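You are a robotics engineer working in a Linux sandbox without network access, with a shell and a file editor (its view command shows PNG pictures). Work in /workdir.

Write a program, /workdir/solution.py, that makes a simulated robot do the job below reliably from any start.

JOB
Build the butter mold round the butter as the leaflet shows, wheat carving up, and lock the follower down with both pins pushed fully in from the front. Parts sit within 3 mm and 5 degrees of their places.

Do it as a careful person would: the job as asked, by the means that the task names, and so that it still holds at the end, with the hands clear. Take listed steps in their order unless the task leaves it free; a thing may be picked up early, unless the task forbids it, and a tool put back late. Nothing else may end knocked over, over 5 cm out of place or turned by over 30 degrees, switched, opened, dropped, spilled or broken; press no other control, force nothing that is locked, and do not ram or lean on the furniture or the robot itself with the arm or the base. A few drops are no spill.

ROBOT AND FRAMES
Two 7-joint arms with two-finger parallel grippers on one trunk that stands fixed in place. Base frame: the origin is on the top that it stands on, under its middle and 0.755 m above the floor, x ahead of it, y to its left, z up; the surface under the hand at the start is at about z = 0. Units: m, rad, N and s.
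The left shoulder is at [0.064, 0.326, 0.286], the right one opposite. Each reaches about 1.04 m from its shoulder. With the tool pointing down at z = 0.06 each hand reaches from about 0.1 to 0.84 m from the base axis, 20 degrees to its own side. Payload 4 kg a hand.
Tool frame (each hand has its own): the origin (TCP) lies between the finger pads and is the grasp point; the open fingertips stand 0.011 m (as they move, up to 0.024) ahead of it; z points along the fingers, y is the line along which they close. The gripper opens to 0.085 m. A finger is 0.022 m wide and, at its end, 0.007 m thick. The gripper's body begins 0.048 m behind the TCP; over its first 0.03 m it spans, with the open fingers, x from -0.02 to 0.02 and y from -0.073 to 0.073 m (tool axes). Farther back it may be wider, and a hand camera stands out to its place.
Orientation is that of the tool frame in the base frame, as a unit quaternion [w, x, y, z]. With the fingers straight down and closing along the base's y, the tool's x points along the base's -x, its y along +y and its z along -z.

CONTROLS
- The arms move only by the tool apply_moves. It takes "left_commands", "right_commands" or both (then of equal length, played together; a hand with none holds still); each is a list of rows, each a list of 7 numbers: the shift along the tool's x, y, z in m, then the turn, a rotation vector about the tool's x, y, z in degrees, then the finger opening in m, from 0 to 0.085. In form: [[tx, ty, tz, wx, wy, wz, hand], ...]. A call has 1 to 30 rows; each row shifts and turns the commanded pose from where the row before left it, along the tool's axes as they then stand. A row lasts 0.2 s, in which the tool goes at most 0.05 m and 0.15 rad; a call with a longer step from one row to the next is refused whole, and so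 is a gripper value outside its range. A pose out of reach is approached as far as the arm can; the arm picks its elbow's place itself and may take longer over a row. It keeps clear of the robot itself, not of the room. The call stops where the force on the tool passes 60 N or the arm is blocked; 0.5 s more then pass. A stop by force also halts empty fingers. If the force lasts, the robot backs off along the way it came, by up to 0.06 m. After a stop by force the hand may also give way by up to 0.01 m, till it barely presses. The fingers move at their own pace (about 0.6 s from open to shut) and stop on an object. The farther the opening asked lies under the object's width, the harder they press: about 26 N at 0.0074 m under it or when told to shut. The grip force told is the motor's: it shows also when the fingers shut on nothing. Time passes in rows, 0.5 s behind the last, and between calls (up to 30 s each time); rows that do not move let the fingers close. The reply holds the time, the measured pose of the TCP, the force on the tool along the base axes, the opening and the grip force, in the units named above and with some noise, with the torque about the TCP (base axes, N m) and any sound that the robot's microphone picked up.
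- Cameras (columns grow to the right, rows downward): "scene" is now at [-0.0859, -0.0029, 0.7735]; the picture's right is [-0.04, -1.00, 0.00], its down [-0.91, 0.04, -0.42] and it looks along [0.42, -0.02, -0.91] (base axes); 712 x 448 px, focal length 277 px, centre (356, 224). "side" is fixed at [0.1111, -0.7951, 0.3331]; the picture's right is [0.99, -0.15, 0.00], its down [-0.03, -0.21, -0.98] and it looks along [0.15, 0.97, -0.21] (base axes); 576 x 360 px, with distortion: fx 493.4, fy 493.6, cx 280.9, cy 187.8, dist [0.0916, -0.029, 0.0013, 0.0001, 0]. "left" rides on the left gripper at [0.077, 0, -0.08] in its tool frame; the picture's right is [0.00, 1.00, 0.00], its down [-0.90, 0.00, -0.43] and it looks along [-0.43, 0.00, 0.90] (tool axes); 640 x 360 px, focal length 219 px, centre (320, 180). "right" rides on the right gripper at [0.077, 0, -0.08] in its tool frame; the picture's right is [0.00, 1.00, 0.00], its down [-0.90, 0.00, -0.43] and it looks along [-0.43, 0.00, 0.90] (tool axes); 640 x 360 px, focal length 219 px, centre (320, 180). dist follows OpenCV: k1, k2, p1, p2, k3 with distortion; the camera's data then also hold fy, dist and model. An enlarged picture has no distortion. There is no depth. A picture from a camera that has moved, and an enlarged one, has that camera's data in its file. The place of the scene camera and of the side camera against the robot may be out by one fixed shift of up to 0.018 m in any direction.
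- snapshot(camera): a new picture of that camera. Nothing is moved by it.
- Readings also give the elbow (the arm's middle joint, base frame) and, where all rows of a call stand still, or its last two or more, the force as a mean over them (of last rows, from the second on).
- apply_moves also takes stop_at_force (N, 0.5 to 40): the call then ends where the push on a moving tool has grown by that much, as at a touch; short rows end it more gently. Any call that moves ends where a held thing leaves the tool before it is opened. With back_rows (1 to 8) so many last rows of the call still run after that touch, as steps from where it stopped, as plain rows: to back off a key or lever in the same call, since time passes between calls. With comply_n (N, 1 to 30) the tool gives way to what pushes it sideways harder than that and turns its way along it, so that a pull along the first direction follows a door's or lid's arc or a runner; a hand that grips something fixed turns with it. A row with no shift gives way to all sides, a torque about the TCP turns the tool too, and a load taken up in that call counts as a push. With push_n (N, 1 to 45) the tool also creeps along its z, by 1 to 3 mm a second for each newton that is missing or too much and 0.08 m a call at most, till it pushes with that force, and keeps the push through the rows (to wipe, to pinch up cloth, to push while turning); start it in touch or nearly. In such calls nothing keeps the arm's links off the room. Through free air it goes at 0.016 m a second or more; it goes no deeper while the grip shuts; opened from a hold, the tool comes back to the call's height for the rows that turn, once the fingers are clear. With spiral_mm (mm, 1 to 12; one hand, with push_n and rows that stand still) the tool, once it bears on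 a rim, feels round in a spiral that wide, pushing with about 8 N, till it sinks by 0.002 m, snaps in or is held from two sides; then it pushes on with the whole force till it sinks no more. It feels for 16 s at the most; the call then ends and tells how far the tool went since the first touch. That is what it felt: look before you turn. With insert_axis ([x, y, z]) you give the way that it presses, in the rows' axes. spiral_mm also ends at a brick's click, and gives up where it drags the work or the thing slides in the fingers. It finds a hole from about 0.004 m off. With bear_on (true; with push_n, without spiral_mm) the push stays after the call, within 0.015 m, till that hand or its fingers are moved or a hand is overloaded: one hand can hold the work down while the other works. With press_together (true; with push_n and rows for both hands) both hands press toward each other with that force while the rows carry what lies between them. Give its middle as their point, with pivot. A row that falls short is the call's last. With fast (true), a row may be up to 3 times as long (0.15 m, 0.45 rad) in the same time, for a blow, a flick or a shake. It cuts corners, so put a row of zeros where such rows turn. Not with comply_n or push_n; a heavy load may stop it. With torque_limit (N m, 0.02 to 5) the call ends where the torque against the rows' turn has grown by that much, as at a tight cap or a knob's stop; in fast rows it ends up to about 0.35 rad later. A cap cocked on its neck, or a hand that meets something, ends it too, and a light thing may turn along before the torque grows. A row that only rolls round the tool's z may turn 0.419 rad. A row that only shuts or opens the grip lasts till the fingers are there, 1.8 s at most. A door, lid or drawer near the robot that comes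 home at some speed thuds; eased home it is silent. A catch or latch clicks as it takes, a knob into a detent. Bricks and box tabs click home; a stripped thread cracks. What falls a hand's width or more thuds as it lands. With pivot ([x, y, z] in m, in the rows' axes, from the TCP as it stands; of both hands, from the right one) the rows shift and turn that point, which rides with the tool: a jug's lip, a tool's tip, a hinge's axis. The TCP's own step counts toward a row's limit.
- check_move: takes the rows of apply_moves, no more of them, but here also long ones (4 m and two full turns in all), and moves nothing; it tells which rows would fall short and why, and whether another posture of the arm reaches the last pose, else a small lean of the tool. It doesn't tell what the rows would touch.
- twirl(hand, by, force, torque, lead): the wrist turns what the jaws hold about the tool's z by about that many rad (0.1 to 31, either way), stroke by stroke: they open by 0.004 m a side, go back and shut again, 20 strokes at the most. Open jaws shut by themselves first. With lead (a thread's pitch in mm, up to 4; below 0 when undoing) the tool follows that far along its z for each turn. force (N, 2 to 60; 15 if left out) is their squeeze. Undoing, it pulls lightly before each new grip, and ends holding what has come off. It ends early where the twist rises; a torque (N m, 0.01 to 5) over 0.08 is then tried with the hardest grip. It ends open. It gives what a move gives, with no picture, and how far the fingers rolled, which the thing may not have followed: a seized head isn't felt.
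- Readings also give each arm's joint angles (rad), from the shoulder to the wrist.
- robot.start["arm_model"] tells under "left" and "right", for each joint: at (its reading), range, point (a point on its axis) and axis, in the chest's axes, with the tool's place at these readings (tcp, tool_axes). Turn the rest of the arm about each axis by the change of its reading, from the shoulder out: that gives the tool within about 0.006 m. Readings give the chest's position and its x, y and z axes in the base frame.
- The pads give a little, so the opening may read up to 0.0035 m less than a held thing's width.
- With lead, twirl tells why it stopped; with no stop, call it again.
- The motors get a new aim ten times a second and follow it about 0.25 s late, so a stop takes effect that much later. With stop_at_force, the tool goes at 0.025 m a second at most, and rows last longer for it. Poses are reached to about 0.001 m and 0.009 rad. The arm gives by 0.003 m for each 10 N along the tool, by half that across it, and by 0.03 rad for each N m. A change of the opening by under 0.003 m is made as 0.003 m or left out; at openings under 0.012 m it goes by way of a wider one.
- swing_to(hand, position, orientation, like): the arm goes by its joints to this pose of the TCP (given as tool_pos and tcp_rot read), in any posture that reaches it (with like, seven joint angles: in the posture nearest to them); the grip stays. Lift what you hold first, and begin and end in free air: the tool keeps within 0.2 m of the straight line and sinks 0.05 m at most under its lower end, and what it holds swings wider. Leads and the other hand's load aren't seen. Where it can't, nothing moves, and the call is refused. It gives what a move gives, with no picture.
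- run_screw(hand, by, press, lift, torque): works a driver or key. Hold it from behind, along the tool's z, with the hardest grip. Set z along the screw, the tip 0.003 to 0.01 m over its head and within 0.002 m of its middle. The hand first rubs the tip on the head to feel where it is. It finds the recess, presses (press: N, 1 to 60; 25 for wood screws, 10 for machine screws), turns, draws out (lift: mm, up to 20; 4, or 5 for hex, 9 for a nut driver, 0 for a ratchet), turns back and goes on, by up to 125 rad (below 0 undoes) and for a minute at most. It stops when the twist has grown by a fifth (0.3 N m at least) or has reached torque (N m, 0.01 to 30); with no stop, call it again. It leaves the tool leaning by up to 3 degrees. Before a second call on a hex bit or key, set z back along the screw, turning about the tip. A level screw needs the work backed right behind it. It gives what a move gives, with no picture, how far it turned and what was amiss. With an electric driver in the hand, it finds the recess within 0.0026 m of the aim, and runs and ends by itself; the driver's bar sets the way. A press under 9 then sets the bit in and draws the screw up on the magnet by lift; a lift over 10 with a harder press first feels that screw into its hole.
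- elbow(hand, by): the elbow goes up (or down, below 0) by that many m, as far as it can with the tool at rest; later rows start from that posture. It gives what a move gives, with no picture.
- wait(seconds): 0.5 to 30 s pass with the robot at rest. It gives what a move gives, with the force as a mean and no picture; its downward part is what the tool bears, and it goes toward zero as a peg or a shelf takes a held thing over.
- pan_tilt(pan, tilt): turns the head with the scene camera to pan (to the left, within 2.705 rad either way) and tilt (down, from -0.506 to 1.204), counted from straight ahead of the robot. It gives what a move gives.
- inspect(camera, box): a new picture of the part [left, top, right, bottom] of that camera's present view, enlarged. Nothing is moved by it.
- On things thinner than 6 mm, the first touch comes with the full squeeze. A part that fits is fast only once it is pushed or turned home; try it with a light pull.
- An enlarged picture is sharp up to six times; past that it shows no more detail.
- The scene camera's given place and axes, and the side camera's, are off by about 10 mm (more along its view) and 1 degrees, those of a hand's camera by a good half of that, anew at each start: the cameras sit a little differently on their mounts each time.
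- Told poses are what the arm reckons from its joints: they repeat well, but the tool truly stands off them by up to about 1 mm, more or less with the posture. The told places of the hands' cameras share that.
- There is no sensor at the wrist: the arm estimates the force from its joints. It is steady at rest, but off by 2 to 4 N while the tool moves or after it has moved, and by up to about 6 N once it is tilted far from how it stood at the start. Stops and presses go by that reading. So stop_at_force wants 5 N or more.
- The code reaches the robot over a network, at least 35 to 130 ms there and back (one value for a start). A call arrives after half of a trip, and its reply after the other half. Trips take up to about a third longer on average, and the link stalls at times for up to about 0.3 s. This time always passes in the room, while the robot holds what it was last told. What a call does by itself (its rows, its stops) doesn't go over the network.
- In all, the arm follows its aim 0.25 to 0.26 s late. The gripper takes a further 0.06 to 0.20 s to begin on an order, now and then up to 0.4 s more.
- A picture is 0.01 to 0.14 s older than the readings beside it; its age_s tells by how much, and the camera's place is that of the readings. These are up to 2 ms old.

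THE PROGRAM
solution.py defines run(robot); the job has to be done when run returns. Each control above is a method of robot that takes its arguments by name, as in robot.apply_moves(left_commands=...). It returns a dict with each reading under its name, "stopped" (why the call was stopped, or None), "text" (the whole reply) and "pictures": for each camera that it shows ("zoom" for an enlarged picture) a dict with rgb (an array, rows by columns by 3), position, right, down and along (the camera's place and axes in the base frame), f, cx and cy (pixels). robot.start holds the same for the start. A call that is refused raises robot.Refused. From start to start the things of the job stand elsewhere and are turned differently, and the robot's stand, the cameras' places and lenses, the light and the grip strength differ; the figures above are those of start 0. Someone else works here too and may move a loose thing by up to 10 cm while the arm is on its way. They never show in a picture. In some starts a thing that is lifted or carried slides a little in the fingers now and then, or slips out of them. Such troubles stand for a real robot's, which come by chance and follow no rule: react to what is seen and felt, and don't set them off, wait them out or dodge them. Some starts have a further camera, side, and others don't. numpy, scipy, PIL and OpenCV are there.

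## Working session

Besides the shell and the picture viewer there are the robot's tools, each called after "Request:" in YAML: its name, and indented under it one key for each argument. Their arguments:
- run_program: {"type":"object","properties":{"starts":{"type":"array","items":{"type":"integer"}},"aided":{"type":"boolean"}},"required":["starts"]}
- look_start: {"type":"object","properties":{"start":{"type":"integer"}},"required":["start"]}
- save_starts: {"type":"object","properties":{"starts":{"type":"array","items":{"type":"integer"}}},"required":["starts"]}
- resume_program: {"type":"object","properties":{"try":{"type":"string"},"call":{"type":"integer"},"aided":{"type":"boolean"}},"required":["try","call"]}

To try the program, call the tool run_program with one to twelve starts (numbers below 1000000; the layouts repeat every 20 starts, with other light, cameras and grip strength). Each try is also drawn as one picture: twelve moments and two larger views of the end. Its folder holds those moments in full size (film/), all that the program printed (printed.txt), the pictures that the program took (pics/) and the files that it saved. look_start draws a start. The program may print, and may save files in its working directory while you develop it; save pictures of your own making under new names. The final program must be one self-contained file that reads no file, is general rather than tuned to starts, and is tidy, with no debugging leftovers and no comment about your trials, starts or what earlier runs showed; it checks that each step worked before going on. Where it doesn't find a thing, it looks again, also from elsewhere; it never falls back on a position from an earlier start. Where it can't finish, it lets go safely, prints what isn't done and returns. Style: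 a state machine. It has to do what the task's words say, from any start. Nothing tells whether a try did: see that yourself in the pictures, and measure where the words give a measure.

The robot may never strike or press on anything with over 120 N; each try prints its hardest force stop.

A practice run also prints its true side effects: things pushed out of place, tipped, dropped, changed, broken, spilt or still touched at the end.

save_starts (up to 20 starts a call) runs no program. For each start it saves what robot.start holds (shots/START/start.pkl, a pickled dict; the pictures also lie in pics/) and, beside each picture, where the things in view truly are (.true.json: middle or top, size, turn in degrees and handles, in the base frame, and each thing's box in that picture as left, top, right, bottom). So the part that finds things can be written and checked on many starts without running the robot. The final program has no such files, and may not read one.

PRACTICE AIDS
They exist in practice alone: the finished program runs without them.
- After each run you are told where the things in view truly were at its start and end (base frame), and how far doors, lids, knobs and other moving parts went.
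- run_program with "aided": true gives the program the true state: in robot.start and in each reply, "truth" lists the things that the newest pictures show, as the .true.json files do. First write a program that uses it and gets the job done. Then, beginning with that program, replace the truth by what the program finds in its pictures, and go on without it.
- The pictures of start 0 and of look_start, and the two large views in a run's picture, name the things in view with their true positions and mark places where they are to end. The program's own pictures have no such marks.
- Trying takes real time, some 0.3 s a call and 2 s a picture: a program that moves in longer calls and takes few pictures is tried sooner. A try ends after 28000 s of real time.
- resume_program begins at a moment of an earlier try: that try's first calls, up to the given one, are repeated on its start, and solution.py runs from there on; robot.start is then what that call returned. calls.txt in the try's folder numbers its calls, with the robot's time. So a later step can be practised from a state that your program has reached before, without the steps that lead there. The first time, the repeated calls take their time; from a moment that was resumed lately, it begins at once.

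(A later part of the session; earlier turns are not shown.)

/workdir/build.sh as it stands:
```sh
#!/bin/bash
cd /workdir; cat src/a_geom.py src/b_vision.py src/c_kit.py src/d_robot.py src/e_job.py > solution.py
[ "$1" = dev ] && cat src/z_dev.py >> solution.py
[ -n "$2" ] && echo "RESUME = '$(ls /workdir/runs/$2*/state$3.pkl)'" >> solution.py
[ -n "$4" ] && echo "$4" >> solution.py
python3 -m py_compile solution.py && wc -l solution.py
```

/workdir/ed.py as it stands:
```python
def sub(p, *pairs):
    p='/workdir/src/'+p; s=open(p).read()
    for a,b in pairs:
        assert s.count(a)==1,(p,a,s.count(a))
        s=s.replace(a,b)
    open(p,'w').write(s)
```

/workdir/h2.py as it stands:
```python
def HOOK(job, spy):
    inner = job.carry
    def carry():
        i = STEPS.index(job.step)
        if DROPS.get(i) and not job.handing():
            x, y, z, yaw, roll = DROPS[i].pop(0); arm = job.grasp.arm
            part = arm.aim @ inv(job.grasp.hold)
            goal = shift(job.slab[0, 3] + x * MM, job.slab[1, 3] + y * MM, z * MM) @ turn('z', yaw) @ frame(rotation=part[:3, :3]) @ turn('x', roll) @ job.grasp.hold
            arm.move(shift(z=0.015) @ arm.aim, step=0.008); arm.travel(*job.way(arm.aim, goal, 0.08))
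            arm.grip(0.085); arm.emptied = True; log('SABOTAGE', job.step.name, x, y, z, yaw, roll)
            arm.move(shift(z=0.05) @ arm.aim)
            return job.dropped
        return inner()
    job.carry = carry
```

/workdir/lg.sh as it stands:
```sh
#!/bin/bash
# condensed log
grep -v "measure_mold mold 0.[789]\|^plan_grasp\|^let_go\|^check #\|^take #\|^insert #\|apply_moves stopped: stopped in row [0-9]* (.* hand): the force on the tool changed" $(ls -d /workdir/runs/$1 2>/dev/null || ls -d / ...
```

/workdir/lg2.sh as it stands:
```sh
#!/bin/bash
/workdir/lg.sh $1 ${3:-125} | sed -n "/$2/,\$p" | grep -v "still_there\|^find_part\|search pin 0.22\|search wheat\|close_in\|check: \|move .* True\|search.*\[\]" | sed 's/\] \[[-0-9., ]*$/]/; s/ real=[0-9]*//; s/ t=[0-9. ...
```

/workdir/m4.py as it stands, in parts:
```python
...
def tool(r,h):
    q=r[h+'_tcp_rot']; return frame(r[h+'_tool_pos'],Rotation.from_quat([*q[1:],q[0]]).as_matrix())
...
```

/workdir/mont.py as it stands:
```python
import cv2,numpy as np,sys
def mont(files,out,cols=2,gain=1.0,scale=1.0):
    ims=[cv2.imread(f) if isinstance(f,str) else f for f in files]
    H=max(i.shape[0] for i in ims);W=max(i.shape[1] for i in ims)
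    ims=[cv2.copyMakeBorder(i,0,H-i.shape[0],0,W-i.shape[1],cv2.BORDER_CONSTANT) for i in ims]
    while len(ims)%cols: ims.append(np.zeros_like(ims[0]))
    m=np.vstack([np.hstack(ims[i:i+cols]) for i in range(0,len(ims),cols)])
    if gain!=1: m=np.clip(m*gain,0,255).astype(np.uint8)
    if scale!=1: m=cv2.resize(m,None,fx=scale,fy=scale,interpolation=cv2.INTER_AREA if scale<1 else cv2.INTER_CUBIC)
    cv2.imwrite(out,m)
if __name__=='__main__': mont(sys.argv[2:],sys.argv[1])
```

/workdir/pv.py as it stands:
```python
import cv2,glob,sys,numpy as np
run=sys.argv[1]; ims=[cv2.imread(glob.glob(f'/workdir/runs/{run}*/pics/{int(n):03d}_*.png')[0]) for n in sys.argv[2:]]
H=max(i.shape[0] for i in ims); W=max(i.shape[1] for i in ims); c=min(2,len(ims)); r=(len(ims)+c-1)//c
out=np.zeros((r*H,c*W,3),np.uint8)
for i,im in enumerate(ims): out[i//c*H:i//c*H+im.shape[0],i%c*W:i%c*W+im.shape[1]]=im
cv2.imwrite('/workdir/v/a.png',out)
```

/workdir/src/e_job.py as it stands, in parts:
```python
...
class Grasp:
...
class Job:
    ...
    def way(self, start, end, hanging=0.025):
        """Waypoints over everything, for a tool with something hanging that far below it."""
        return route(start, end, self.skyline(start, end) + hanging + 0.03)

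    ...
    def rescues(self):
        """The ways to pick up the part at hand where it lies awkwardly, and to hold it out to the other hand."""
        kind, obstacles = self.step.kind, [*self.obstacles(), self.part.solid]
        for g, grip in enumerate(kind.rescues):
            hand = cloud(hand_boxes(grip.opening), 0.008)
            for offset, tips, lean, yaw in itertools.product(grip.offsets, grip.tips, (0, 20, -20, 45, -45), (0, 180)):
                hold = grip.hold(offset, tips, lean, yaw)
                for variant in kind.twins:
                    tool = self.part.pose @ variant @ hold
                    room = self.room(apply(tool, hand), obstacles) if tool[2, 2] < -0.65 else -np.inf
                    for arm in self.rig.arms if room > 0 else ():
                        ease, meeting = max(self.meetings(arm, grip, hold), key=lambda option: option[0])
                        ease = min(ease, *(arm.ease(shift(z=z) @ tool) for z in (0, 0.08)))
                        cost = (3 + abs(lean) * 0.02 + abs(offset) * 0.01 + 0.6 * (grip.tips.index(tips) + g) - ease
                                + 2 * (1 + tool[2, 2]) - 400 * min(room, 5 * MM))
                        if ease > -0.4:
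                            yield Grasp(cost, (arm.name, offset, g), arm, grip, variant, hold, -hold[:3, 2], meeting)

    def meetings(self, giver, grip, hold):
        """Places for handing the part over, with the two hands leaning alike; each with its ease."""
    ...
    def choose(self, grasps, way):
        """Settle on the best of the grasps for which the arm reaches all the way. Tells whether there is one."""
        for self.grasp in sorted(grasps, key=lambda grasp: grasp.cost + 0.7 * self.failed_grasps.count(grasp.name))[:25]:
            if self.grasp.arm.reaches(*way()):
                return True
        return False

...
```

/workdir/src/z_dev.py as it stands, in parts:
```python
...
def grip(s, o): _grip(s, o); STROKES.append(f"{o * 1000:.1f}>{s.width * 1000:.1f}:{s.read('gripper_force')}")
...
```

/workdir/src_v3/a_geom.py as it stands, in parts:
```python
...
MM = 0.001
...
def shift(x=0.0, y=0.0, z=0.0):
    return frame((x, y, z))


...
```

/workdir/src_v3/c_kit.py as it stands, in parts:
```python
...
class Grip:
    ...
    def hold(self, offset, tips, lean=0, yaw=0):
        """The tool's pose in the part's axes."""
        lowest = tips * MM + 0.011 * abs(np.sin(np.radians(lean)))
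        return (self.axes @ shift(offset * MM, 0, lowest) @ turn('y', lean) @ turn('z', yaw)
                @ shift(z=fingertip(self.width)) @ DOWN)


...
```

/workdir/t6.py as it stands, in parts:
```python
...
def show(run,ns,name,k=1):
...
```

```bash
cd /workdir && grep -B6 -A6 "measure_mold mold 0.00" runs/025_start40/log.txt | cut -c1-150; cat > h5.py <<'EOF'
_hook = HOOK
def HOOK(job, spy):
    _hook(job, spy); inner = job.grasps
    job.grasps = lambda arms, beside=(): inner(arms, beside) if beside or not job.part.surveyed else []
EOF
./build.sh dev 025_start33 248 "UNTIL = 8; Job.TRIES = 4
DROPS={7:[(20,-170,40,30,0)]}
$(cat h2.py)
$(cat h5.py)"
```

```text
    [95] approach pin 0.73 [0.6, 0.86] [ 236.1 -138.2   31.1] [ 0.1 -0.3 -0. ] err [0.1 1.8 1.1] (true yaw -90.0 tilt 90)
take #324 t=658.5 real=777   ('[ 236.1 -138.2   31.1] [ 0.1 -0.3 -0. ]', 'err [0.1 1.8 1.1] (true yaw -90.0 tilt 90)') 
    move left True off [ 0.2 -0.  -0.2] 0.3 [0.1, 0.4, -0.8] 
    [96] take pin 0.86  [ 236.4 -138.3   31.4] [ 0.1 -0.2  0. ] err [0.4 1.7 1.4] (true yaw -90.0 tilt 90)
carry #327 t=662.5 real=780    (0.016, 37.9)
insert #331 t=669.7 real=786    (0.016, 37.4)
    [97] measure_mold mold 0.00  [264.7  31.7  39.2] [ 0.2  0.2 -0. ] err [-0.3  1.7  1.2] (true yaw -90.0 tilt 0)
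    search mold 0.12 []
    [98] measure_hold pin 0.69 [0.82, 0.47] [163.5   1.9 132.5] [-0.5 -0.1  0.1] err [-0.5  1.9 -0.5] (true yaw -90.0 tilt 90)
    [99] measure_hold pin 0.69 [0.82, 0.47] [163.5   1.9 132.5] [-0.5 -0.1  0.1] err [-0.5  1.9 -0.5] (true yaw -90.0 tilt 90)
    [100] measure_mold mold 0.78  [264.9  30.9  39.2] [ 0.1  0.2 -0. ] err [-0.1  0.9  1.2] (true yaw -90.0 tilt 0)
    [101] measure_hold pin 0.78 [0.84, 0.55] [164.3   0.6  87.8] [0.  1.2 0.1] err [-1.7  2.6 -1.2] (true yaw -90.0 tilt 90)
    [102] measure_hold pin 0.78 [0.84, 0.55] [164.3   0.6  87.8] [0.  1.2 0.1] err [-1.7  2.6 -1.2] (true yaw -90.0 tilt 90)
1798 solution.py
```

Request:
resume_program:
  try: "025_start33"
  call: 248
  aided: true

```text
start 33: the program ran to its end; ended at 617 s after 97 calls; force stops 0; side effects: none; picture: runs/039_start33/film.png
truly, at the start (base frame, m): carved wheat block middle [0.205, 0.154, 0.018], turned 159.0 degrees; short end wall middle [0.355, 0.165, 0.046], turned 0.0 degrees; long side wall middle [0.33, -0.335, 0.046], turned -90.0 degrees; locking pin middle [0.236, -0.29, 0.03], turned -90.0 degrees; short end wall middle [0.355, 0.1, 0.046], turned 0.0 degrees; long side wall middle [0.395, -0.335, 0.046], turned -90.0 degrees; locking pin middle [0.236, -0.365, 0.03], turned -90.0 degrees; worked butter middle [0.387, -0.119, 0.023], turned 75.0 degrees; follower middle [0.3, 0.035, 0.039], turned 0.0 degrees; dinner candle middle [0.655, 0.255, 0.238], turned 105.0 degrees; leaflet middle [0.665, -0.05, 0.133], turned -90.0 degrees; serving turntable middle [0.615, -0.673, 0.022], turned to -0.0 degrees (shut 0.0, open 360.0); salt shaker middle [0.584, -0.779, 0.06], turned -93.0 degrees; pepper shaker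 middle [0.636, -0.781, 0.06], turned -93.0 degrees; soapstone slab middle [0.265, -0.12, 0.028], turned -90.0 degrees; butter making board middle [0.3, -0.12, 0.017], turned -90.0 degrees
truly, at the end (base frame, m): carved wheat block middle [0.265, -0.12, 0.044], turned 90.0 degrees; short end wall middle [0.266, -0.177, 0.064], turned 0.0 degrees; long side wall middle [0.231, -0.121, 0.064], turned -90.0 degrees; locking pin middle [0.287, -0.297, 0.018], turned -62.0 degrees; short end wall middle [0.266, -0.063, 0.064], turned 0.0 degrees; long side wall middle [0.299, -0.12, 0.064], turned -90.0 degrees; locking pin middle [0.259, -0.089, 0.086], turned -90.0 degrees; worked butter middle [0.268, -0.121, 0.061], turned 89.0 degrees; follower middle [0.266, -0.12, 0.099], turned 90.0 degrees; soapstone slab middle [0.265, -0.12, 0.028], turned -90.0 degrees; butter making board middle [0.3, -0.12, 0.017], turned -90.0 degrees; dinner candle middle [0.655, 0.255, 0.238], turned 105.0 degrees; leaflet middle [0.665, -0.05, 0.133], turned -90.0 degrees
truly, parts that move: serving turntable turns from 0 (shut) to 360 (open) degrees: -0 at the start, -0 to -0 on the way, -0 at the end
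the left pin slipped out of the fingers; looking for it
{'find_part': 2, 'approach': 2, 'carry': 1, 'dropped': 1, 'put_back': 0, 'push_pin': 1, 'hand_over': 0, 'survey': 1} 142
```

```bash
cd /workdir && ./lg2.sh 039_start33 SABOTAGE 150 | grep -v "stops so far" | head -60
```

```text
SABOTAGE the left pin 20 -170 40 30 0
dropped #264 (0.0851, 0.1)
survey #265 
 search pin 0.12 [(0.87, 289, -298, 15), (0.81, 286, -295, 25)]
 search pin 0.12 [(0.84, 289, -293, 5), (0.78, 286, -298, 16)]
 free_fit took 9
 [4] survey pin 0.80 [0.81, 0.77, 0.78, 0.74] [286.6 -298.2 18.4] [28.3 2.3 0.] err [-0.4 -1.2 0.4] ( -62.0 tilt 93)
approach #311 ('right', -50, 20, 180, 0) 
 [5] approach pin 0.84 [234.4 -365. 29.2] [-1. -3.4 0.] err [-1.6 -0. -0.8] ( -90.0 tilt 90)
 search pin 0.03 [(0.85, 233, -364, 27), (0.6, 226, -359, 11)]
 [6] approach pin 0.79 [0.72, 0.84] [236.4 -365.9 31.7] [0.1 -0.5 0.] err [0.4 -0.9 1.7] ( -90.0 tilt 90)
 [7] take pin 0.84 [236.7 -366. 32.] [0.1 -0.4 -0.] err [0.7 -1. 2.] ( -90.0 tilt 90)
carry #318 (0.0161, 40.3)
 [8] measure_mold mold 0.00 [264.5 -121.5 38.2] [0.1 0.2 0.1] err [-0.6 -1.4 0.2] ( -90.0 tilt 0)
 [9] measure_hold pin 0.78 [0.74, 0.76] [164.2 -91.3 132.1] [0.3 0.2 0.] err [-0.8 -1.3 0.1] ( -90.0 tilt 91)
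 [10] measure_hold pin 0.78 [0.74, 0.76] [164.2 -91.3 132.1] [0.3 0.2 0.] err [-0.8 -1.3 0.1] ( -90.0 tilt 91)
 [12] measure_hold pin 0.83 [0.78, 0.79] [165.7 -89.4 87.3] [0.4 0.4 0.1] err [-0.3 -1.4 0.3] ( -90.0 tilt 91)
 [14] check pin 0.51 [0.62, 0.37] [240.5 -91.3 85.1] [-0.4 -0.1 0.] err [-0.5 -2.3 -0.9] ( -90.0 tilt 88)
push_pin #335 
 [16] check pin 0.53 [0.53, 0.5] [258.8 -90.7 85.7] [0.3 0.1 0.] err [-0.2 -1.7 -0.3] ( -90.0 tilt 90)
scene [9.1 16.1 10.7 0.2 -0.2 0.3] [6.8 19.3]
left [-3.9 -1. 10.7 -0.3 0.4 -0.3] [6.1 19.7]
right [3. 2.9 10.3 -0.7 0.4 -1.] [7.1 13.7]
the wheat block [0.4 -0. -0.3 0. -0. 0.3]
the right end wall [-0.1 0.6 0.2 0.3 -0.1 0.]
the left end wall [0.3 0.8 -0. 0.5 -0.1 0.3]
the butter [-0.3 -0.1 1. -0. 1.1 0.5]
the back wall [0.3 0. 1.2 -0.2 -0.2 0.1]
the front wall [0.6 -0.2 -0. -0.1 0.3 -0.2]
the follower [0.2 -0.7 -0.1 -0.1 -0.2 -0.1]
the left pin [0. 0.3 -1.1 -0. -0.2 0.3]
```

```bash
cd /workdir && grep "check: " runs/039_start33/log.txt | cut -c1-130 | sed 's/short by.*//' | sort | uniq -c | sort -rn | head -12; python3 -c "
from t6 import *
show('039',[14,16],'a')"
```

```text
      5     check: left: row 13, 14, 15, 16, 17 (row 13: joint 4 at its end (1 is at the shoulder); 
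      4     check: right: row 11, 12, 13, 14, 15 (row 11: joint 6 at its end (1 is at the shoulder); 
      4     check: left: row 9, 10, 11, 12, 13 (row 9: joint 4 at its end (1 is at the shoulder); 
      3     check: right: row 9, 10, 11, 12, 15, 16, 17, 18, 19, 20 (row 9: joint 4 at its end (1 is at the shoulder); 
      2     check: left: row 10, 11, 12, 13, 14 (row 10: joint 4 at its end (1 is at the shoulder); 
      1     check: right: row 9, 10, 11, 12, 13, 15, 16, 17, 18, 19, 20 (row 9: joint 4 at its end (1 is at the shoulder); short 
      1     check: right: row 11, 12, 13, 14 (row 11: joint 6 at its end (1 is at the shoulder); 
      1     check: left: row 9, 10, 11, 12 (row 9: joint 4 at its end (1 is at the shoulder); 
      1     check: left: row 7, 8, 9, 10, 11, 12, 13, 14 (row 7: the arm would meet the other arm; 
      1     check: left: row 5, 6, 8, 9, 10 (row 5: the arm would meet the other arm; 
      1     check: left: row 4, 5, 6, 7, 8, 9, 10, 11 (row 4: the arm would meet the other arm; 
      1     check: left: row 3, 10, 11, 12, 13, 14 (row 3: the arm would meet the other arm; 
```

View /workdir/v/a.png

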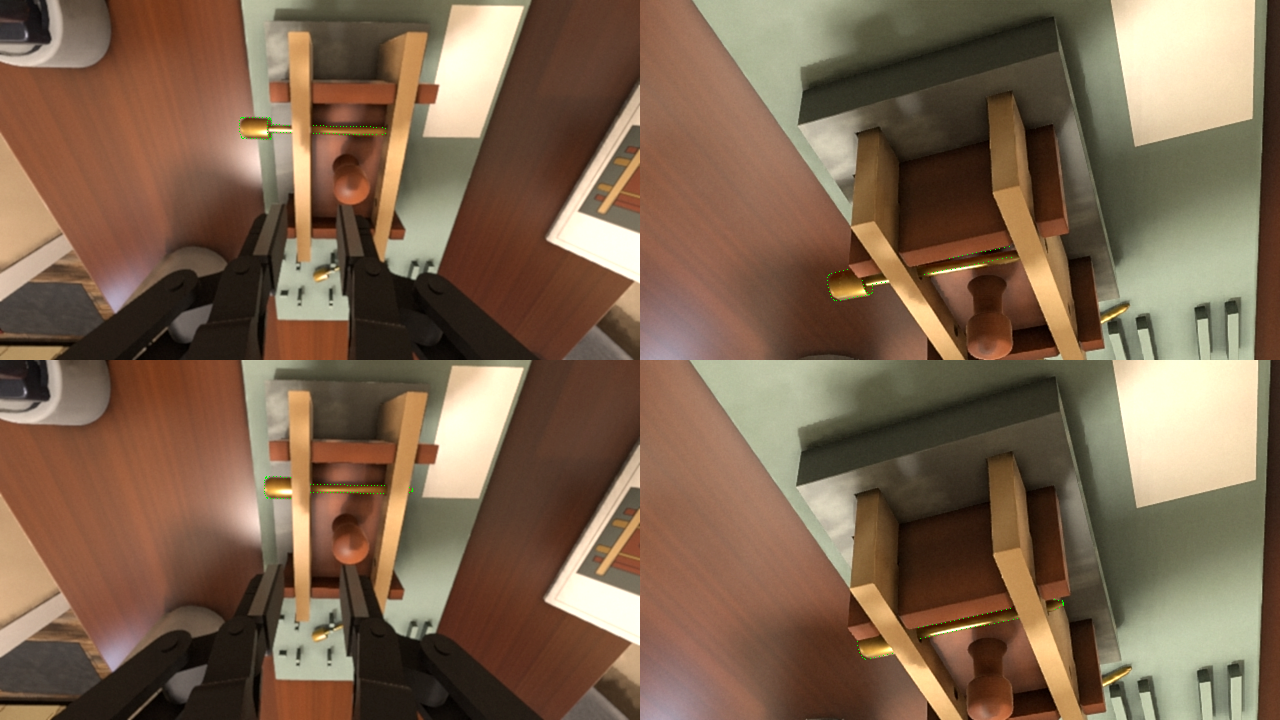

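```bash
cd /workdir && cat > e1_tmp.py <<'EOF'
from ed import sub
sub('e_job.py',
('''        """Settle on the best of the grasps for which the arm reaches all the way. Tells whether there is one."""
        for self.grasp in sorted(grasps, key=lambda grasp: grasp.cost + 0.7 * self.failed_grasps.count(grasp.name))[:25]:
''','''        """Settle on a grasp for which the arm reaches all the way: one of the best, else of a sample of the rest."""
        ranked = sorted(grasps, key=lambda grasp: grasp.cost + 0.7 * self.failed_grasps.count(grasp.name))
        for self.grasp in ranked[:15] + ranked[15::len(ranked) // 60 + 1]:
'''),
('''                        ease, meeting = max(self.meetings(arm, grip, hold), key=lambda option: option[0])
                        ease = min(ease, *(arm.ease(shift(z=z) @ tool) for z in (0, 0.08)))
                        cost = (3 + abs(lean) * 0.02 + abs(offset) * 0.01 + 0.6 * (grip.tips.index(tips) + g) - ease
                                + 2 * (1 + tool[2, 2]) - 400 * min(room, 5 * MM))
                        if ease > -0.4:
                            yield Grasp(cost, (arm.name, offset, g), arm, grip, variant, hold, -hold[:3, 2], meeting)
''','''                        taking = min(arm.ease(shift(z=z) @ tool) for z in (0, 0.08))
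                        cost = (3 + abs(lean) * 0.02 + abs(offset) * 0.01 + 0.6 * (grip.tips.index(tips) + g)
                                + 2 * (1 + tool[2, 2]) - 400 * min(room, 5 * MM))
                        for ease, meeting in self.meetings(arm, grip, hold):
                            if (ease := min(ease, taking)) > -0.4:
                                yield Grasp(cost - ease, (arm.name, offset, g), arm, grip, variant, hold, -hold[:3, 2], meeting)
'''))
EOF
python3 e1_tmp.py && rm e1_tmp.py; ./build.sh dev 025_start33 248 "UNTIL = 8; Job.TRIES = 4
DROPS={7:[(20,-170,40,30,0)]}
$(cat h2.py)
$(cat h5.py)"
```

```text
1799 solution.py
```

Request:
resume_program:
  try: "025_start33"
  call: 248
  aided: true

```text
start 33: the program ran to its end; ended at 746 s after 200 calls; force stops 0; side effects: none; picture: runs/040_start33/film.png
truly, at the start (base frame, m): carved wheat block middle [0.205, 0.154, 0.018], turned 159.0 degrees; short end wall middle [0.355, 0.165, 0.046], turned 0.0 degrees; long side wall middle [0.33, -0.335, 0.046], turned -90.0 degrees; locking pin middle [0.236, -0.29, 0.03], turned -90.0 degrees; short end wall middle [0.355, 0.1, 0.046], turned 0.0 degrees; long side wall middle [0.395, -0.335, 0.046], turned -90.0 degrees; locking pin middle [0.236, -0.365, 0.03], turned -90.0 degrees; worked butter middle [0.387, -0.119, 0.023], turned 75.0 degrees; follower middle [0.3, 0.035, 0.039], turned 0.0 degrees; dinner candle middle [0.655, 0.255, 0.238], turned 105.0 degrees; leaflet middle [0.665, -0.05, 0.133], turned -90.0 degrees; serving turntable middle [0.615, -0.673, 0.022], turned to -0.0 degrees (shut 0.0, open 360.0); salt shaker middle [0.584, -0.779, 0.06], turned -93.0 degrees; pepper shaker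 middle [0.636, -0.781, 0.06], turned -93.0 degrees; soapstone slab middle [0.265, -0.12, 0.028], turned -90.0 degrees; butter making board middle [0.3, -0.12, 0.017], turned -90.0 degrees
truly, at the end (base frame, m): short end wall middle [0.266, -0.177, 0.064], turned 0.0 degrees; long side wall middle [0.231, -0.121, 0.064], turned -90.0 degrees; locking pin middle [0.292, -0.305, 0.018], turned 151.0 degrees; short end wall middle [0.266, -0.063, 0.064], turned 0.0 degrees; long side wall middle [0.299, -0.12, 0.064], turned -90.0 degrees; locking pin middle [0.236, -0.365, 0.03], turned -90.0 degrees; follower middle [0.266, -0.12, 0.099], turned 90.0 degrees; dinner candle middle [0.651, 0.431, 0.238], turned 104.0 degrees; dinner candle middle [0.655, 0.255, 0.238], turned 105.0 degrees
truly, parts that move: serving turntable turns from 0 (shut) to 360 (open) degrees: -0 at the start, -0 to -0 on the way, -0 at the end
the left pin slipped out of the fingers; looking for it
Stopped: the left pin could not be found or put in. Not done: the left pin, the right pin
{'find_part': 5, 'approach': 4, 'carry': 0, 'dropped': 1, 'put_back': 0, 'push_pin': 0, 'hand_over': 0, 'survey': 4} 277
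```

```bash
cd /workdir && grep -c "check: " runs/040_start33/log.txt;  ./lg.sh 040_start33 150 | sed -n '/SABOTAGE/,$p' | grep -v "stops so far\|check: \|search\|still_there" | head -60
```

```text
86
SABOTAGE the left pin 20 -170 40 30 0
dropped #264 t=518.2 real=32 (0.0851, 0.1)
survey #265 t=519.6 real=32 
 free_fit took 10
 [4] survey pin 0.78 [0.82, 0.76, 0.69, 0.62] [291.2 -306.4 18.6] [32.3 2.6 -0.] err [-0.8 -1.4 0.6] ( 151.0 tilt 93)
find_part #280 t=547.2 real=60 the left pin 
approach #303 t=562.7 real=85 ('left', 10, 0) 
 [5] approach pin 0.74 [291.7 -306.9 15.5] [32.5 1.6 0.] err [-0.3 -1.9 -2.5] ( 151.0 tilt 93)
 [6] approach pin 0.74 [0.7, 0.78] [291.4 -306.4 17.6] [32.1 3.6 -0.] err [-0.6 -1.4 -0.4] ( 151.0 tilt 93)
 move left False off [3.3 2. 11.4] 0.3 [0.9, -0.9, 0.6] 
survey #310 t=578.8 real=95 
 free_fit took 10
 [7] survey pin 0.77 [0.84, 0.7, 0.74, 0.71] [291.5 -306. 18.4] [32.3 3.2 -0.] err [-0.5 -1. 0.4] ( 151.0 tilt 93)
find_part #326 t=607.9 real=123 the left pin 
approach #363 t=620.9 real=157 ('left', 22, 0) 
 [8] approach pin 0.73 [291.3 -306.9 16.] [32.3 1.9 0.] err [-0.7 -1.9 -2.] ( 151.0 tilt 93)
 [9] approach pin 0.73 [0.72, 0.74] [291. -306.6 16.8] [32.1 2.3 0.] err [-1. -1.6 -1.2] ( 151.0 tilt 93)
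 move left False off [3.7 1.5 10.5] 0.6 [1.5, -1.3, 0.1] 
survey #370 t=638.1 real=167 
 move left False off [6.3 0.6 0.9] 0.6 [1.9, -0.1, -1.6] [0.003, 0.384, 1.192, 1.677, -0.496, 1.88, -0.243]
 swing left [0.003, 0.384, 1.192, 1.677, -0.496, 1.88, -0.243] -> [-0.606, 0.225, 0.325, 1.679, -0.365, 1.737, -0.534]
 free_fit took 9
 [10] survey pin 0.76 [0.84, 0.71, 0.73, 0.69] [291.7 -305.7 18.9] [32.4 2.6 0.] err [-0.3 -0.7 0.9] ( 151.0 tilt 93)
find_part #387 t=669.6 real=195 the left pin 
approach #422 t=681.9 real=230 ('left', 10, 0) 
 [11] approach pin 0.70 [291.9 -306.8 16.] [32.5 1.2 0.] err [-0.1 -1.8 -2.] ( 151.0 tilt 93)
 [12] approach pin 0.74 [0.68, 0.79] [291.6 -306.5 17.] [32.1 2.9 0.] err [-0.4 -1.5 -1.] ( 151.0 tilt 93)
 move left False off [3.5 1.7 11.8] 0.5 [1.2, 0.0, 0.3] 
survey #429 t=698.8 real=240 
 move left False off [-0. -0.3 4.3] 0.3 [1.7, -0.6, -0.3] [-0.541, 0.223, 0.403, 1.672, -0.372, 1.754, -0.518]
 free_fit took 10
 [13] survey pin 0.77 [0.83, 0.71, 0.76, 0.72] [291.4 -305.7 18.5] [32.3 3. 0.] err [-0.6 -0.7 0.5] ( 151.0 tilt 93)
find_part #445 t=727.6 real=268 the left pin 
 swing right [1.33, -0.471, 1.819, 1.703, -0.026, 1.614, -1.051] -> [-0.572, 0.225, 0.375, 1.689, -0.368, 1.737, -0.511]
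scene [9.1 16.1 10.7 0.2 -0.2 0.3] [6.8 19.3]
left [-3.9 -1. 10.7 -0.3 0.4 -0.3] [6.1 19.7]
right [3. 2.9 10.3 -0.7 0.4 -1.] [7.1 13.7]
the wheat block [0.4 -0. -0.3 0. -0. 0.3]
the right end wall [-0.1 0.6 0.2 0.3 -0.1 0.]
the left end wall [0.3 0.8 -0. 0.5 -0.1 0.3]
the butter [-0.3 -0.1 1. -0. 1.1 0.5]
the back wall [0.3 0. 1.2 -0.2 -0.2 0.1]
the front wall [0.6 -0.2 -0. -0.1 0.3 -0.2]
the follower [0.2 -0.7 -0.1 -0.1 -0.2 -0.1]
```

```bash
cd /workdir && ./build.sh dev 025_start33 248 "UNTIL = 8; Job.TRIES = 4
DROPS={7:[(10,-150,40,10,0)]}
$(cat h2.py)
$(cat h5.py)
_hook2 = HOOK
def HOOK(job, spy):
    _hook2(job, spy); job.stands += [(shift(x,-0.335,0.012)@ACROSS, LONG.stand) for x in (0.33,0.395)]+[(shift(0.355,y,0.012), SHORT.stand) for y in (0.165,0.1)]"
```

```text
1802 solution.py
```

Request:
resume_program:
  try: "025_start33"
  call: 248
  aided: true

```text
start 33: the program ran to its end; ended at 644 s after 122 calls; force stops 0; side effects: none; picture: runs/041_start33/film.png
truly, at the start (base frame, m): carved wheat block middle [0.205, 0.154, 0.018], turned 159.0 degrees; short end wall middle [0.355, 0.165, 0.046], turned 0.0 degrees; long side wall middle [0.33, -0.335, 0.046], turned -90.0 degrees; locking pin middle [0.236, -0.29, 0.03], turned -90.0 degrees; short end wall middle [0.355, 0.1, 0.046], turned 0.0 degrees; long side wall middle [0.395, -0.335, 0.046], turned -90.0 degrees; locking pin middle [0.236, -0.365, 0.03], turned -90.0 degrees; worked butter middle [0.387, -0.119, 0.023], turned 75.0 degrees; follower middle [0.3, 0.035, 0.039], turned 0.0 degrees; dinner candle middle [0.655, 0.255, 0.238], turned 105.0 degrees; leaflet middle [0.665, -0.05, 0.133], turned -90.0 degrees; serving turntable middle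 [0.615, -0.673, 0.022], turned to -0.0 degrees (shut 0.0, open 360.0); salt shaker middle [0.584, -0.779, 0.06], turned -93.0 degrees; pepper shaker middle [0.636, -0.781, 0.06], turned -93.0 degrees; soapstone slab middle [0.265, -0.12, 0.028], turned -90.0 degrees; butter making board middle [0.3, -0.12, 0.017], turned -90.0 degrees
truly, at the end (base frame, m): short end wall middle [0.273, -0.248, 0.033], turned 0.0 degrees; long side wall middle [0.231, -0.121, 0.064], turned -90.0 degrees; locking pin middle [0.259, -0.09, 0.086], turned 90.0 degrees; short end wall middle [0.266, -0.064, 0.064], turned 0.0 degrees; long side wall middle [0.299, -0.121, 0.064], turned -90.0 degrees; locking pin middle [0.236, -0.365, 0.03], turned -90.0 degrees; follower middle [0.266, -0.124, 0.099], turned 90.0 degrees; soapstone slab middle [0.265, -0.121, 0.028], turned -90.0 degrees; butter making board middle [0.3, -0.12, 0.017], turned -90.0 degrees; leaflet middle [0.665, -0.05, 0.133], turned -90.0 degrees
truly, parts that move: serving turntable turns from 0 (shut) to 360 (open) degrees: -0 at the start, -0 to -0 on the way, -0 at the end
the left pin slipped out of the fingers; looking for it
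{'find_part': 2, 'approach': 2, 'carry': 2, 'dropped': 1, 'put_back': 0, 'push_pin': 1, 'hand_over': 1, 'survey': 1} 172
```

```bash
cd /workdir && grep -c "check: " runs/041_start33/log.txt;  ./lg.sh 041_start33 150 | sed -n '/SABOTAGE/,$p' | grep -v "stops so far\|check: \|search\|still_there" | head -50
```

```text
36
SABOTAGE the left pin 10 -150 40 10 0
 move left False off [0. 2.8 -8.] 0.7 [0.3, 0.5, 0.0] [1.489, 0.97, 0.428, 1.026, -0.36, 1.216, -1.286]
dropped #265 t=518.9 real=32 (0.0851, 0.0)
survey #266 t=519.9 real=33 
 free_fit took 9
 [4] survey pin 0.80 [0.83, 0.82, 0.57, 0.7] [273.6 -272. 18.8] [8.9 2.6 0.] err [-0.4 -1. 0.8] ( -79.0 tilt 93)
find_part #281 t=546.2 real=59 the left pin 
 swing left [1.318, -0.506, 1.766, 1.7, -0.005, 1.616, -1.103] -> [-0.579, 0.223, 0.351, 1.677, -0.363, 1.74, -0.532]
approach #315 t=566.2 real=97 ('left', 36, 0) 
 move left False off [2.8 -0.6 1.9] 0.3 [0.4, -1.2, -0.6] [0.651, 1.138, -0.909, 0.778, 0.417, 1.55, 1.765]
 [5] approach pin 0.68 [273.9 -272.2 17.2] [8.6 2.3 0.] err [-0.1 -1.2 -0.8] ( -79.0 tilt 93)
 [6] approach pin 0.71 [0.67, 0.76] [273.6 -272.2 17.] [8.7 1.9 0.] err [-0.4 -1.2 -1.] ( -79.0 tilt 93)
 move left True off [-0.7 -0.2 0.4] 0.1 [-0.2, -1.9, 1.3] 
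 [7] take pin 0.83 [273.4 -271.9 17.] [8.7 1.6 -0.] err [-0.6 -0.9 -1.] ( -79.0 tilt 93)
carry #324 t=584.7 real=108 (0.006, 37.7)
 move left False off [1.8 3. 9.6] 1.3 [0.5, -0.6, 21.2] [-0.518, 1.99, -1.271, 2.299, 1.292, 0.122, 2.363]
 move left False off [1.3 3.2 9.5] 1.3 [2.4, 8.6, 40.8] [-0.525, 2.011, -1.281, 2.297, 1.3, 0.145, 2.367]
hand_over #327 t=592.2 real=115 (0.006, 37.8)
 [8] close_in pin 0.60 [0.59, 0.58] [166.3 -88.6 140.6] [-1.7 -1.5 0.6] err [-0.7 -0.6 -0.4] ( 91.0 tilt 89)
 [9] close_in pin 0.67 [0.62, 0.62, 0.61] [166.2 -89.3 140.6] [-0.7 -1.8 -5.5] err [-0.8 -1.3 -0.4] ( 91.0 tilt 89)
 move right True off [0.3 0.5 0.2] 0.3 [-1.9, 1.5, 1.0] 
 move left False off [-5.7 -6.3 -18.5] 2.9 [-2.9, -4.0, 4.3] [-0.78, 2.203, -1.337, 2.239, 1.004, 0.501, 2.702]
 move left False off [-71.4 -451.3 -201.5] 101.5 [1.6, -2.8, -1.3] [-0.709, 1.761, -0.881, 2.529, 1.091, -0.347, 2.702]
carry #339 t=607.7 real=137 (0.0156, 39.8)
 [11] measure_hold pin 0.71 [0.67, 0.75] [164.9 -92.3 132.9] [0.2 1.3 0.] err [-0.1 -2.3 0.9] ( 89.0 tilt 91)
 [12] measure_hold pin 0.71 [0.67, 0.75] [164.9 -92.3 132.9] [0.2 1.3 0.] err [-0.1 -2.3 0.9] ( 89.0 tilt 91)
 [14] measure_hold pin 0.77 [0.65, 0.86] [164.5 -91.6 86.] [0.3 -0. -0.] err [-0.5 -2.6 0.] ( 90.0 tilt 90)
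 [15] measure_hold pin 0.77 [0.65, 0.86] [164.5 -91.6 86.] [0.3 -0. -0.] err [-0.5 -2.6 0.] ( 90.0 tilt 90)
 move right True off [-1.1 -0.3 -1.] 0.1 [-1.3, 1.7, 2.0] 
 [17] check pin 0.67 [0.65, 0.69] [245.6 -91.7 85.5] [-0.3 -0.7 0.1] err [-1.4 -1.7 -0.5] ( 91.0 tilt 89)
push_pin #357 t=626.6 real=157 
 move right True off [-1.4 -0.6 -0.2] 0.1 [-4.6, 1.9, 0.4] 
 [19] check pin 0.63 [0.57, 0.57] [257.9 -91.3 85.2] [0.1 -0. 0.1] err [-1.1 -1.3 -0.8] ( 90.0 tilt 90)
scene [9.1 16.1 10.7 0.2 -0.2 0.3] [6.8 19.3]
left [-3.9 -1. 10.7 -0.3 0.4 -0.3] [6.1 19.7]
right [3. 2.9 10.3 -0.7 0.4 -1.] [7.1 13.7]
the wheat block [0.4 -0. -0.3 0. -0. 0.3]
the right end wall [-0.1 0.6 0.2 0.3 -0.1 0.]
the left end wall [0.3 0.8 -0. 0.5 -0.1 0.3]
the butter [-0.3 -0.1 1. -0. 1.1 0.5]
the back wall [0.3 0. 1.2 -0.2 -0.2 0.1]
the front wall [0.6 -0.2 -0. -0.1 0.3 -0.2]
the follower [0.2 -0.7 -0.1 -0.1 -0.2 -0.1]
the left pin [-0.7 0.4 -0.9 -0. -0.3 0.2]
```

View /workdir/runs/041_start33/film.png

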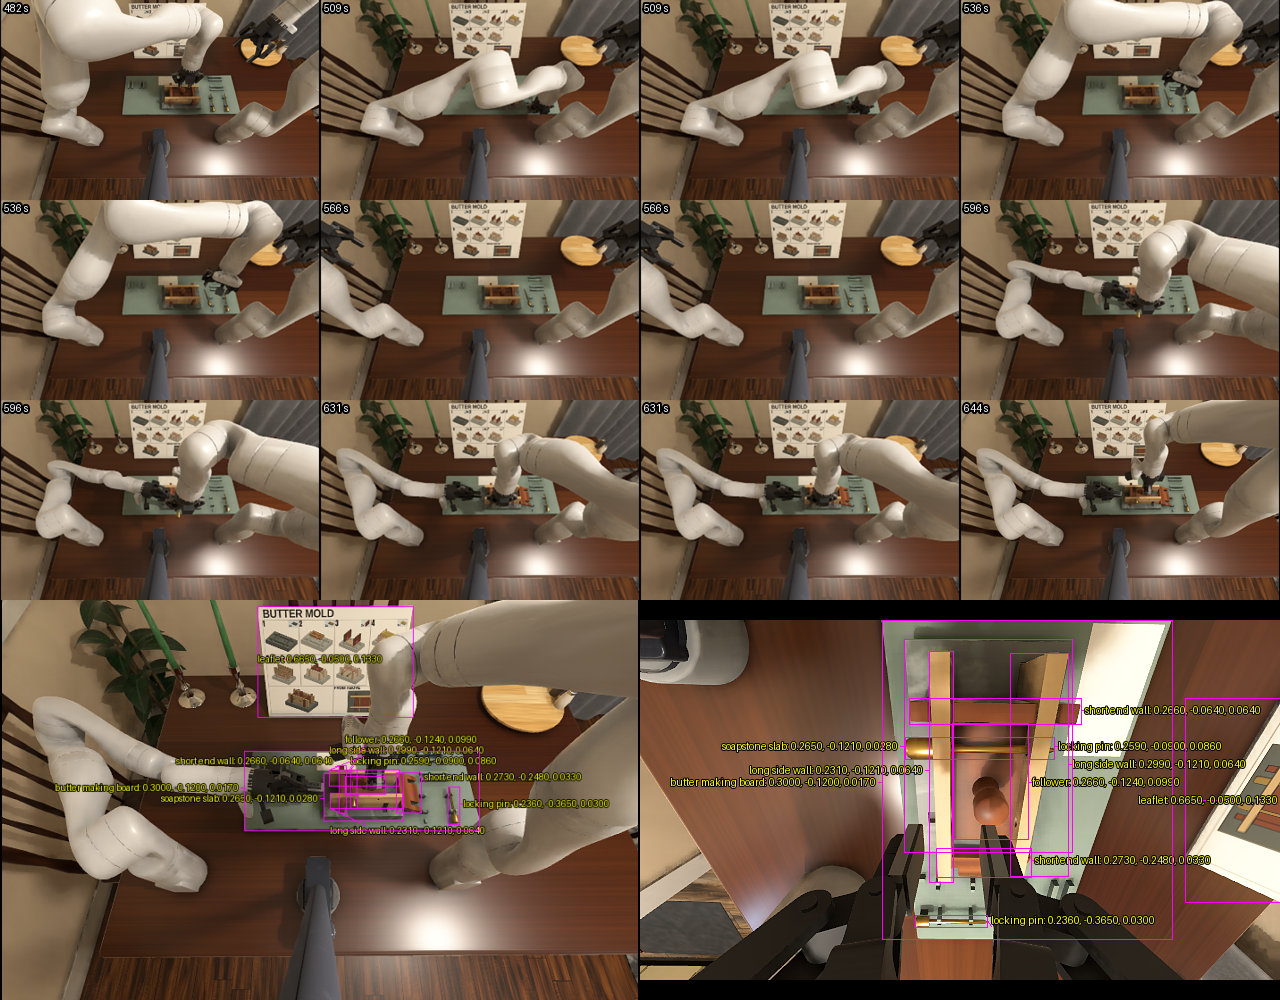

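```bash
cd /workdir && sed -n '/SABOTAGE/,$p' runs/041_start33/log.txt | grep "measure_mold\|stopped" | cut -c1-160; ls runs/041_start33/pics | grep png | tr '\n' ' '
```

```text
    [10] measure_mold mold 0.74  [ 265.  -123.    37.6] [0.1 0.1 0.1] err [-0.  -2.  -0.4] (true yaw -90.0 tilt 0)
    [13] measure_mold mold 0.75  [ 265.  -123.2   37.5] [0.1 0.1 0.1] err [-0.  -2.2 -0.5] (true yaw -90.0 tilt 0)
    [16] measure_mold mold 0.73  [ 264.3 -122.7   37.4] [-0.   0.2  0.1] err [-0.7 -1.7 -0.6] (true yaw -90.0 tilt 0)
    [18] measure_mold mold 0.75  [ 264.4 -122.7   37.1] [-0.1  0.2  0.1] err [-0.7 -1.7 -0.9] (true yaw -90.0 tilt 0)
287_zoom.png 291_zoom.png 294_zoom.png 296_zoom.png 299_left.png 313_left.png 316_left.png 319_left.png 322_left.png 326_zoom.png 361_zoom.png 363_left.png 365_left.png 371_left.png 374_zoom.png 376_zoom.png 388_right.png 389_left.png 391_right.png 392_left.png 399_right.png 400_zoom.png 413_right.png 414_zoom.png 
```

```bash
cd /workdir && python3 pv.py 041 313 326 371 388 389 391; sed -n '374,392p' runs/041_start33/calls.txt | tr '\n' ';'
```

```text
(no output)
```

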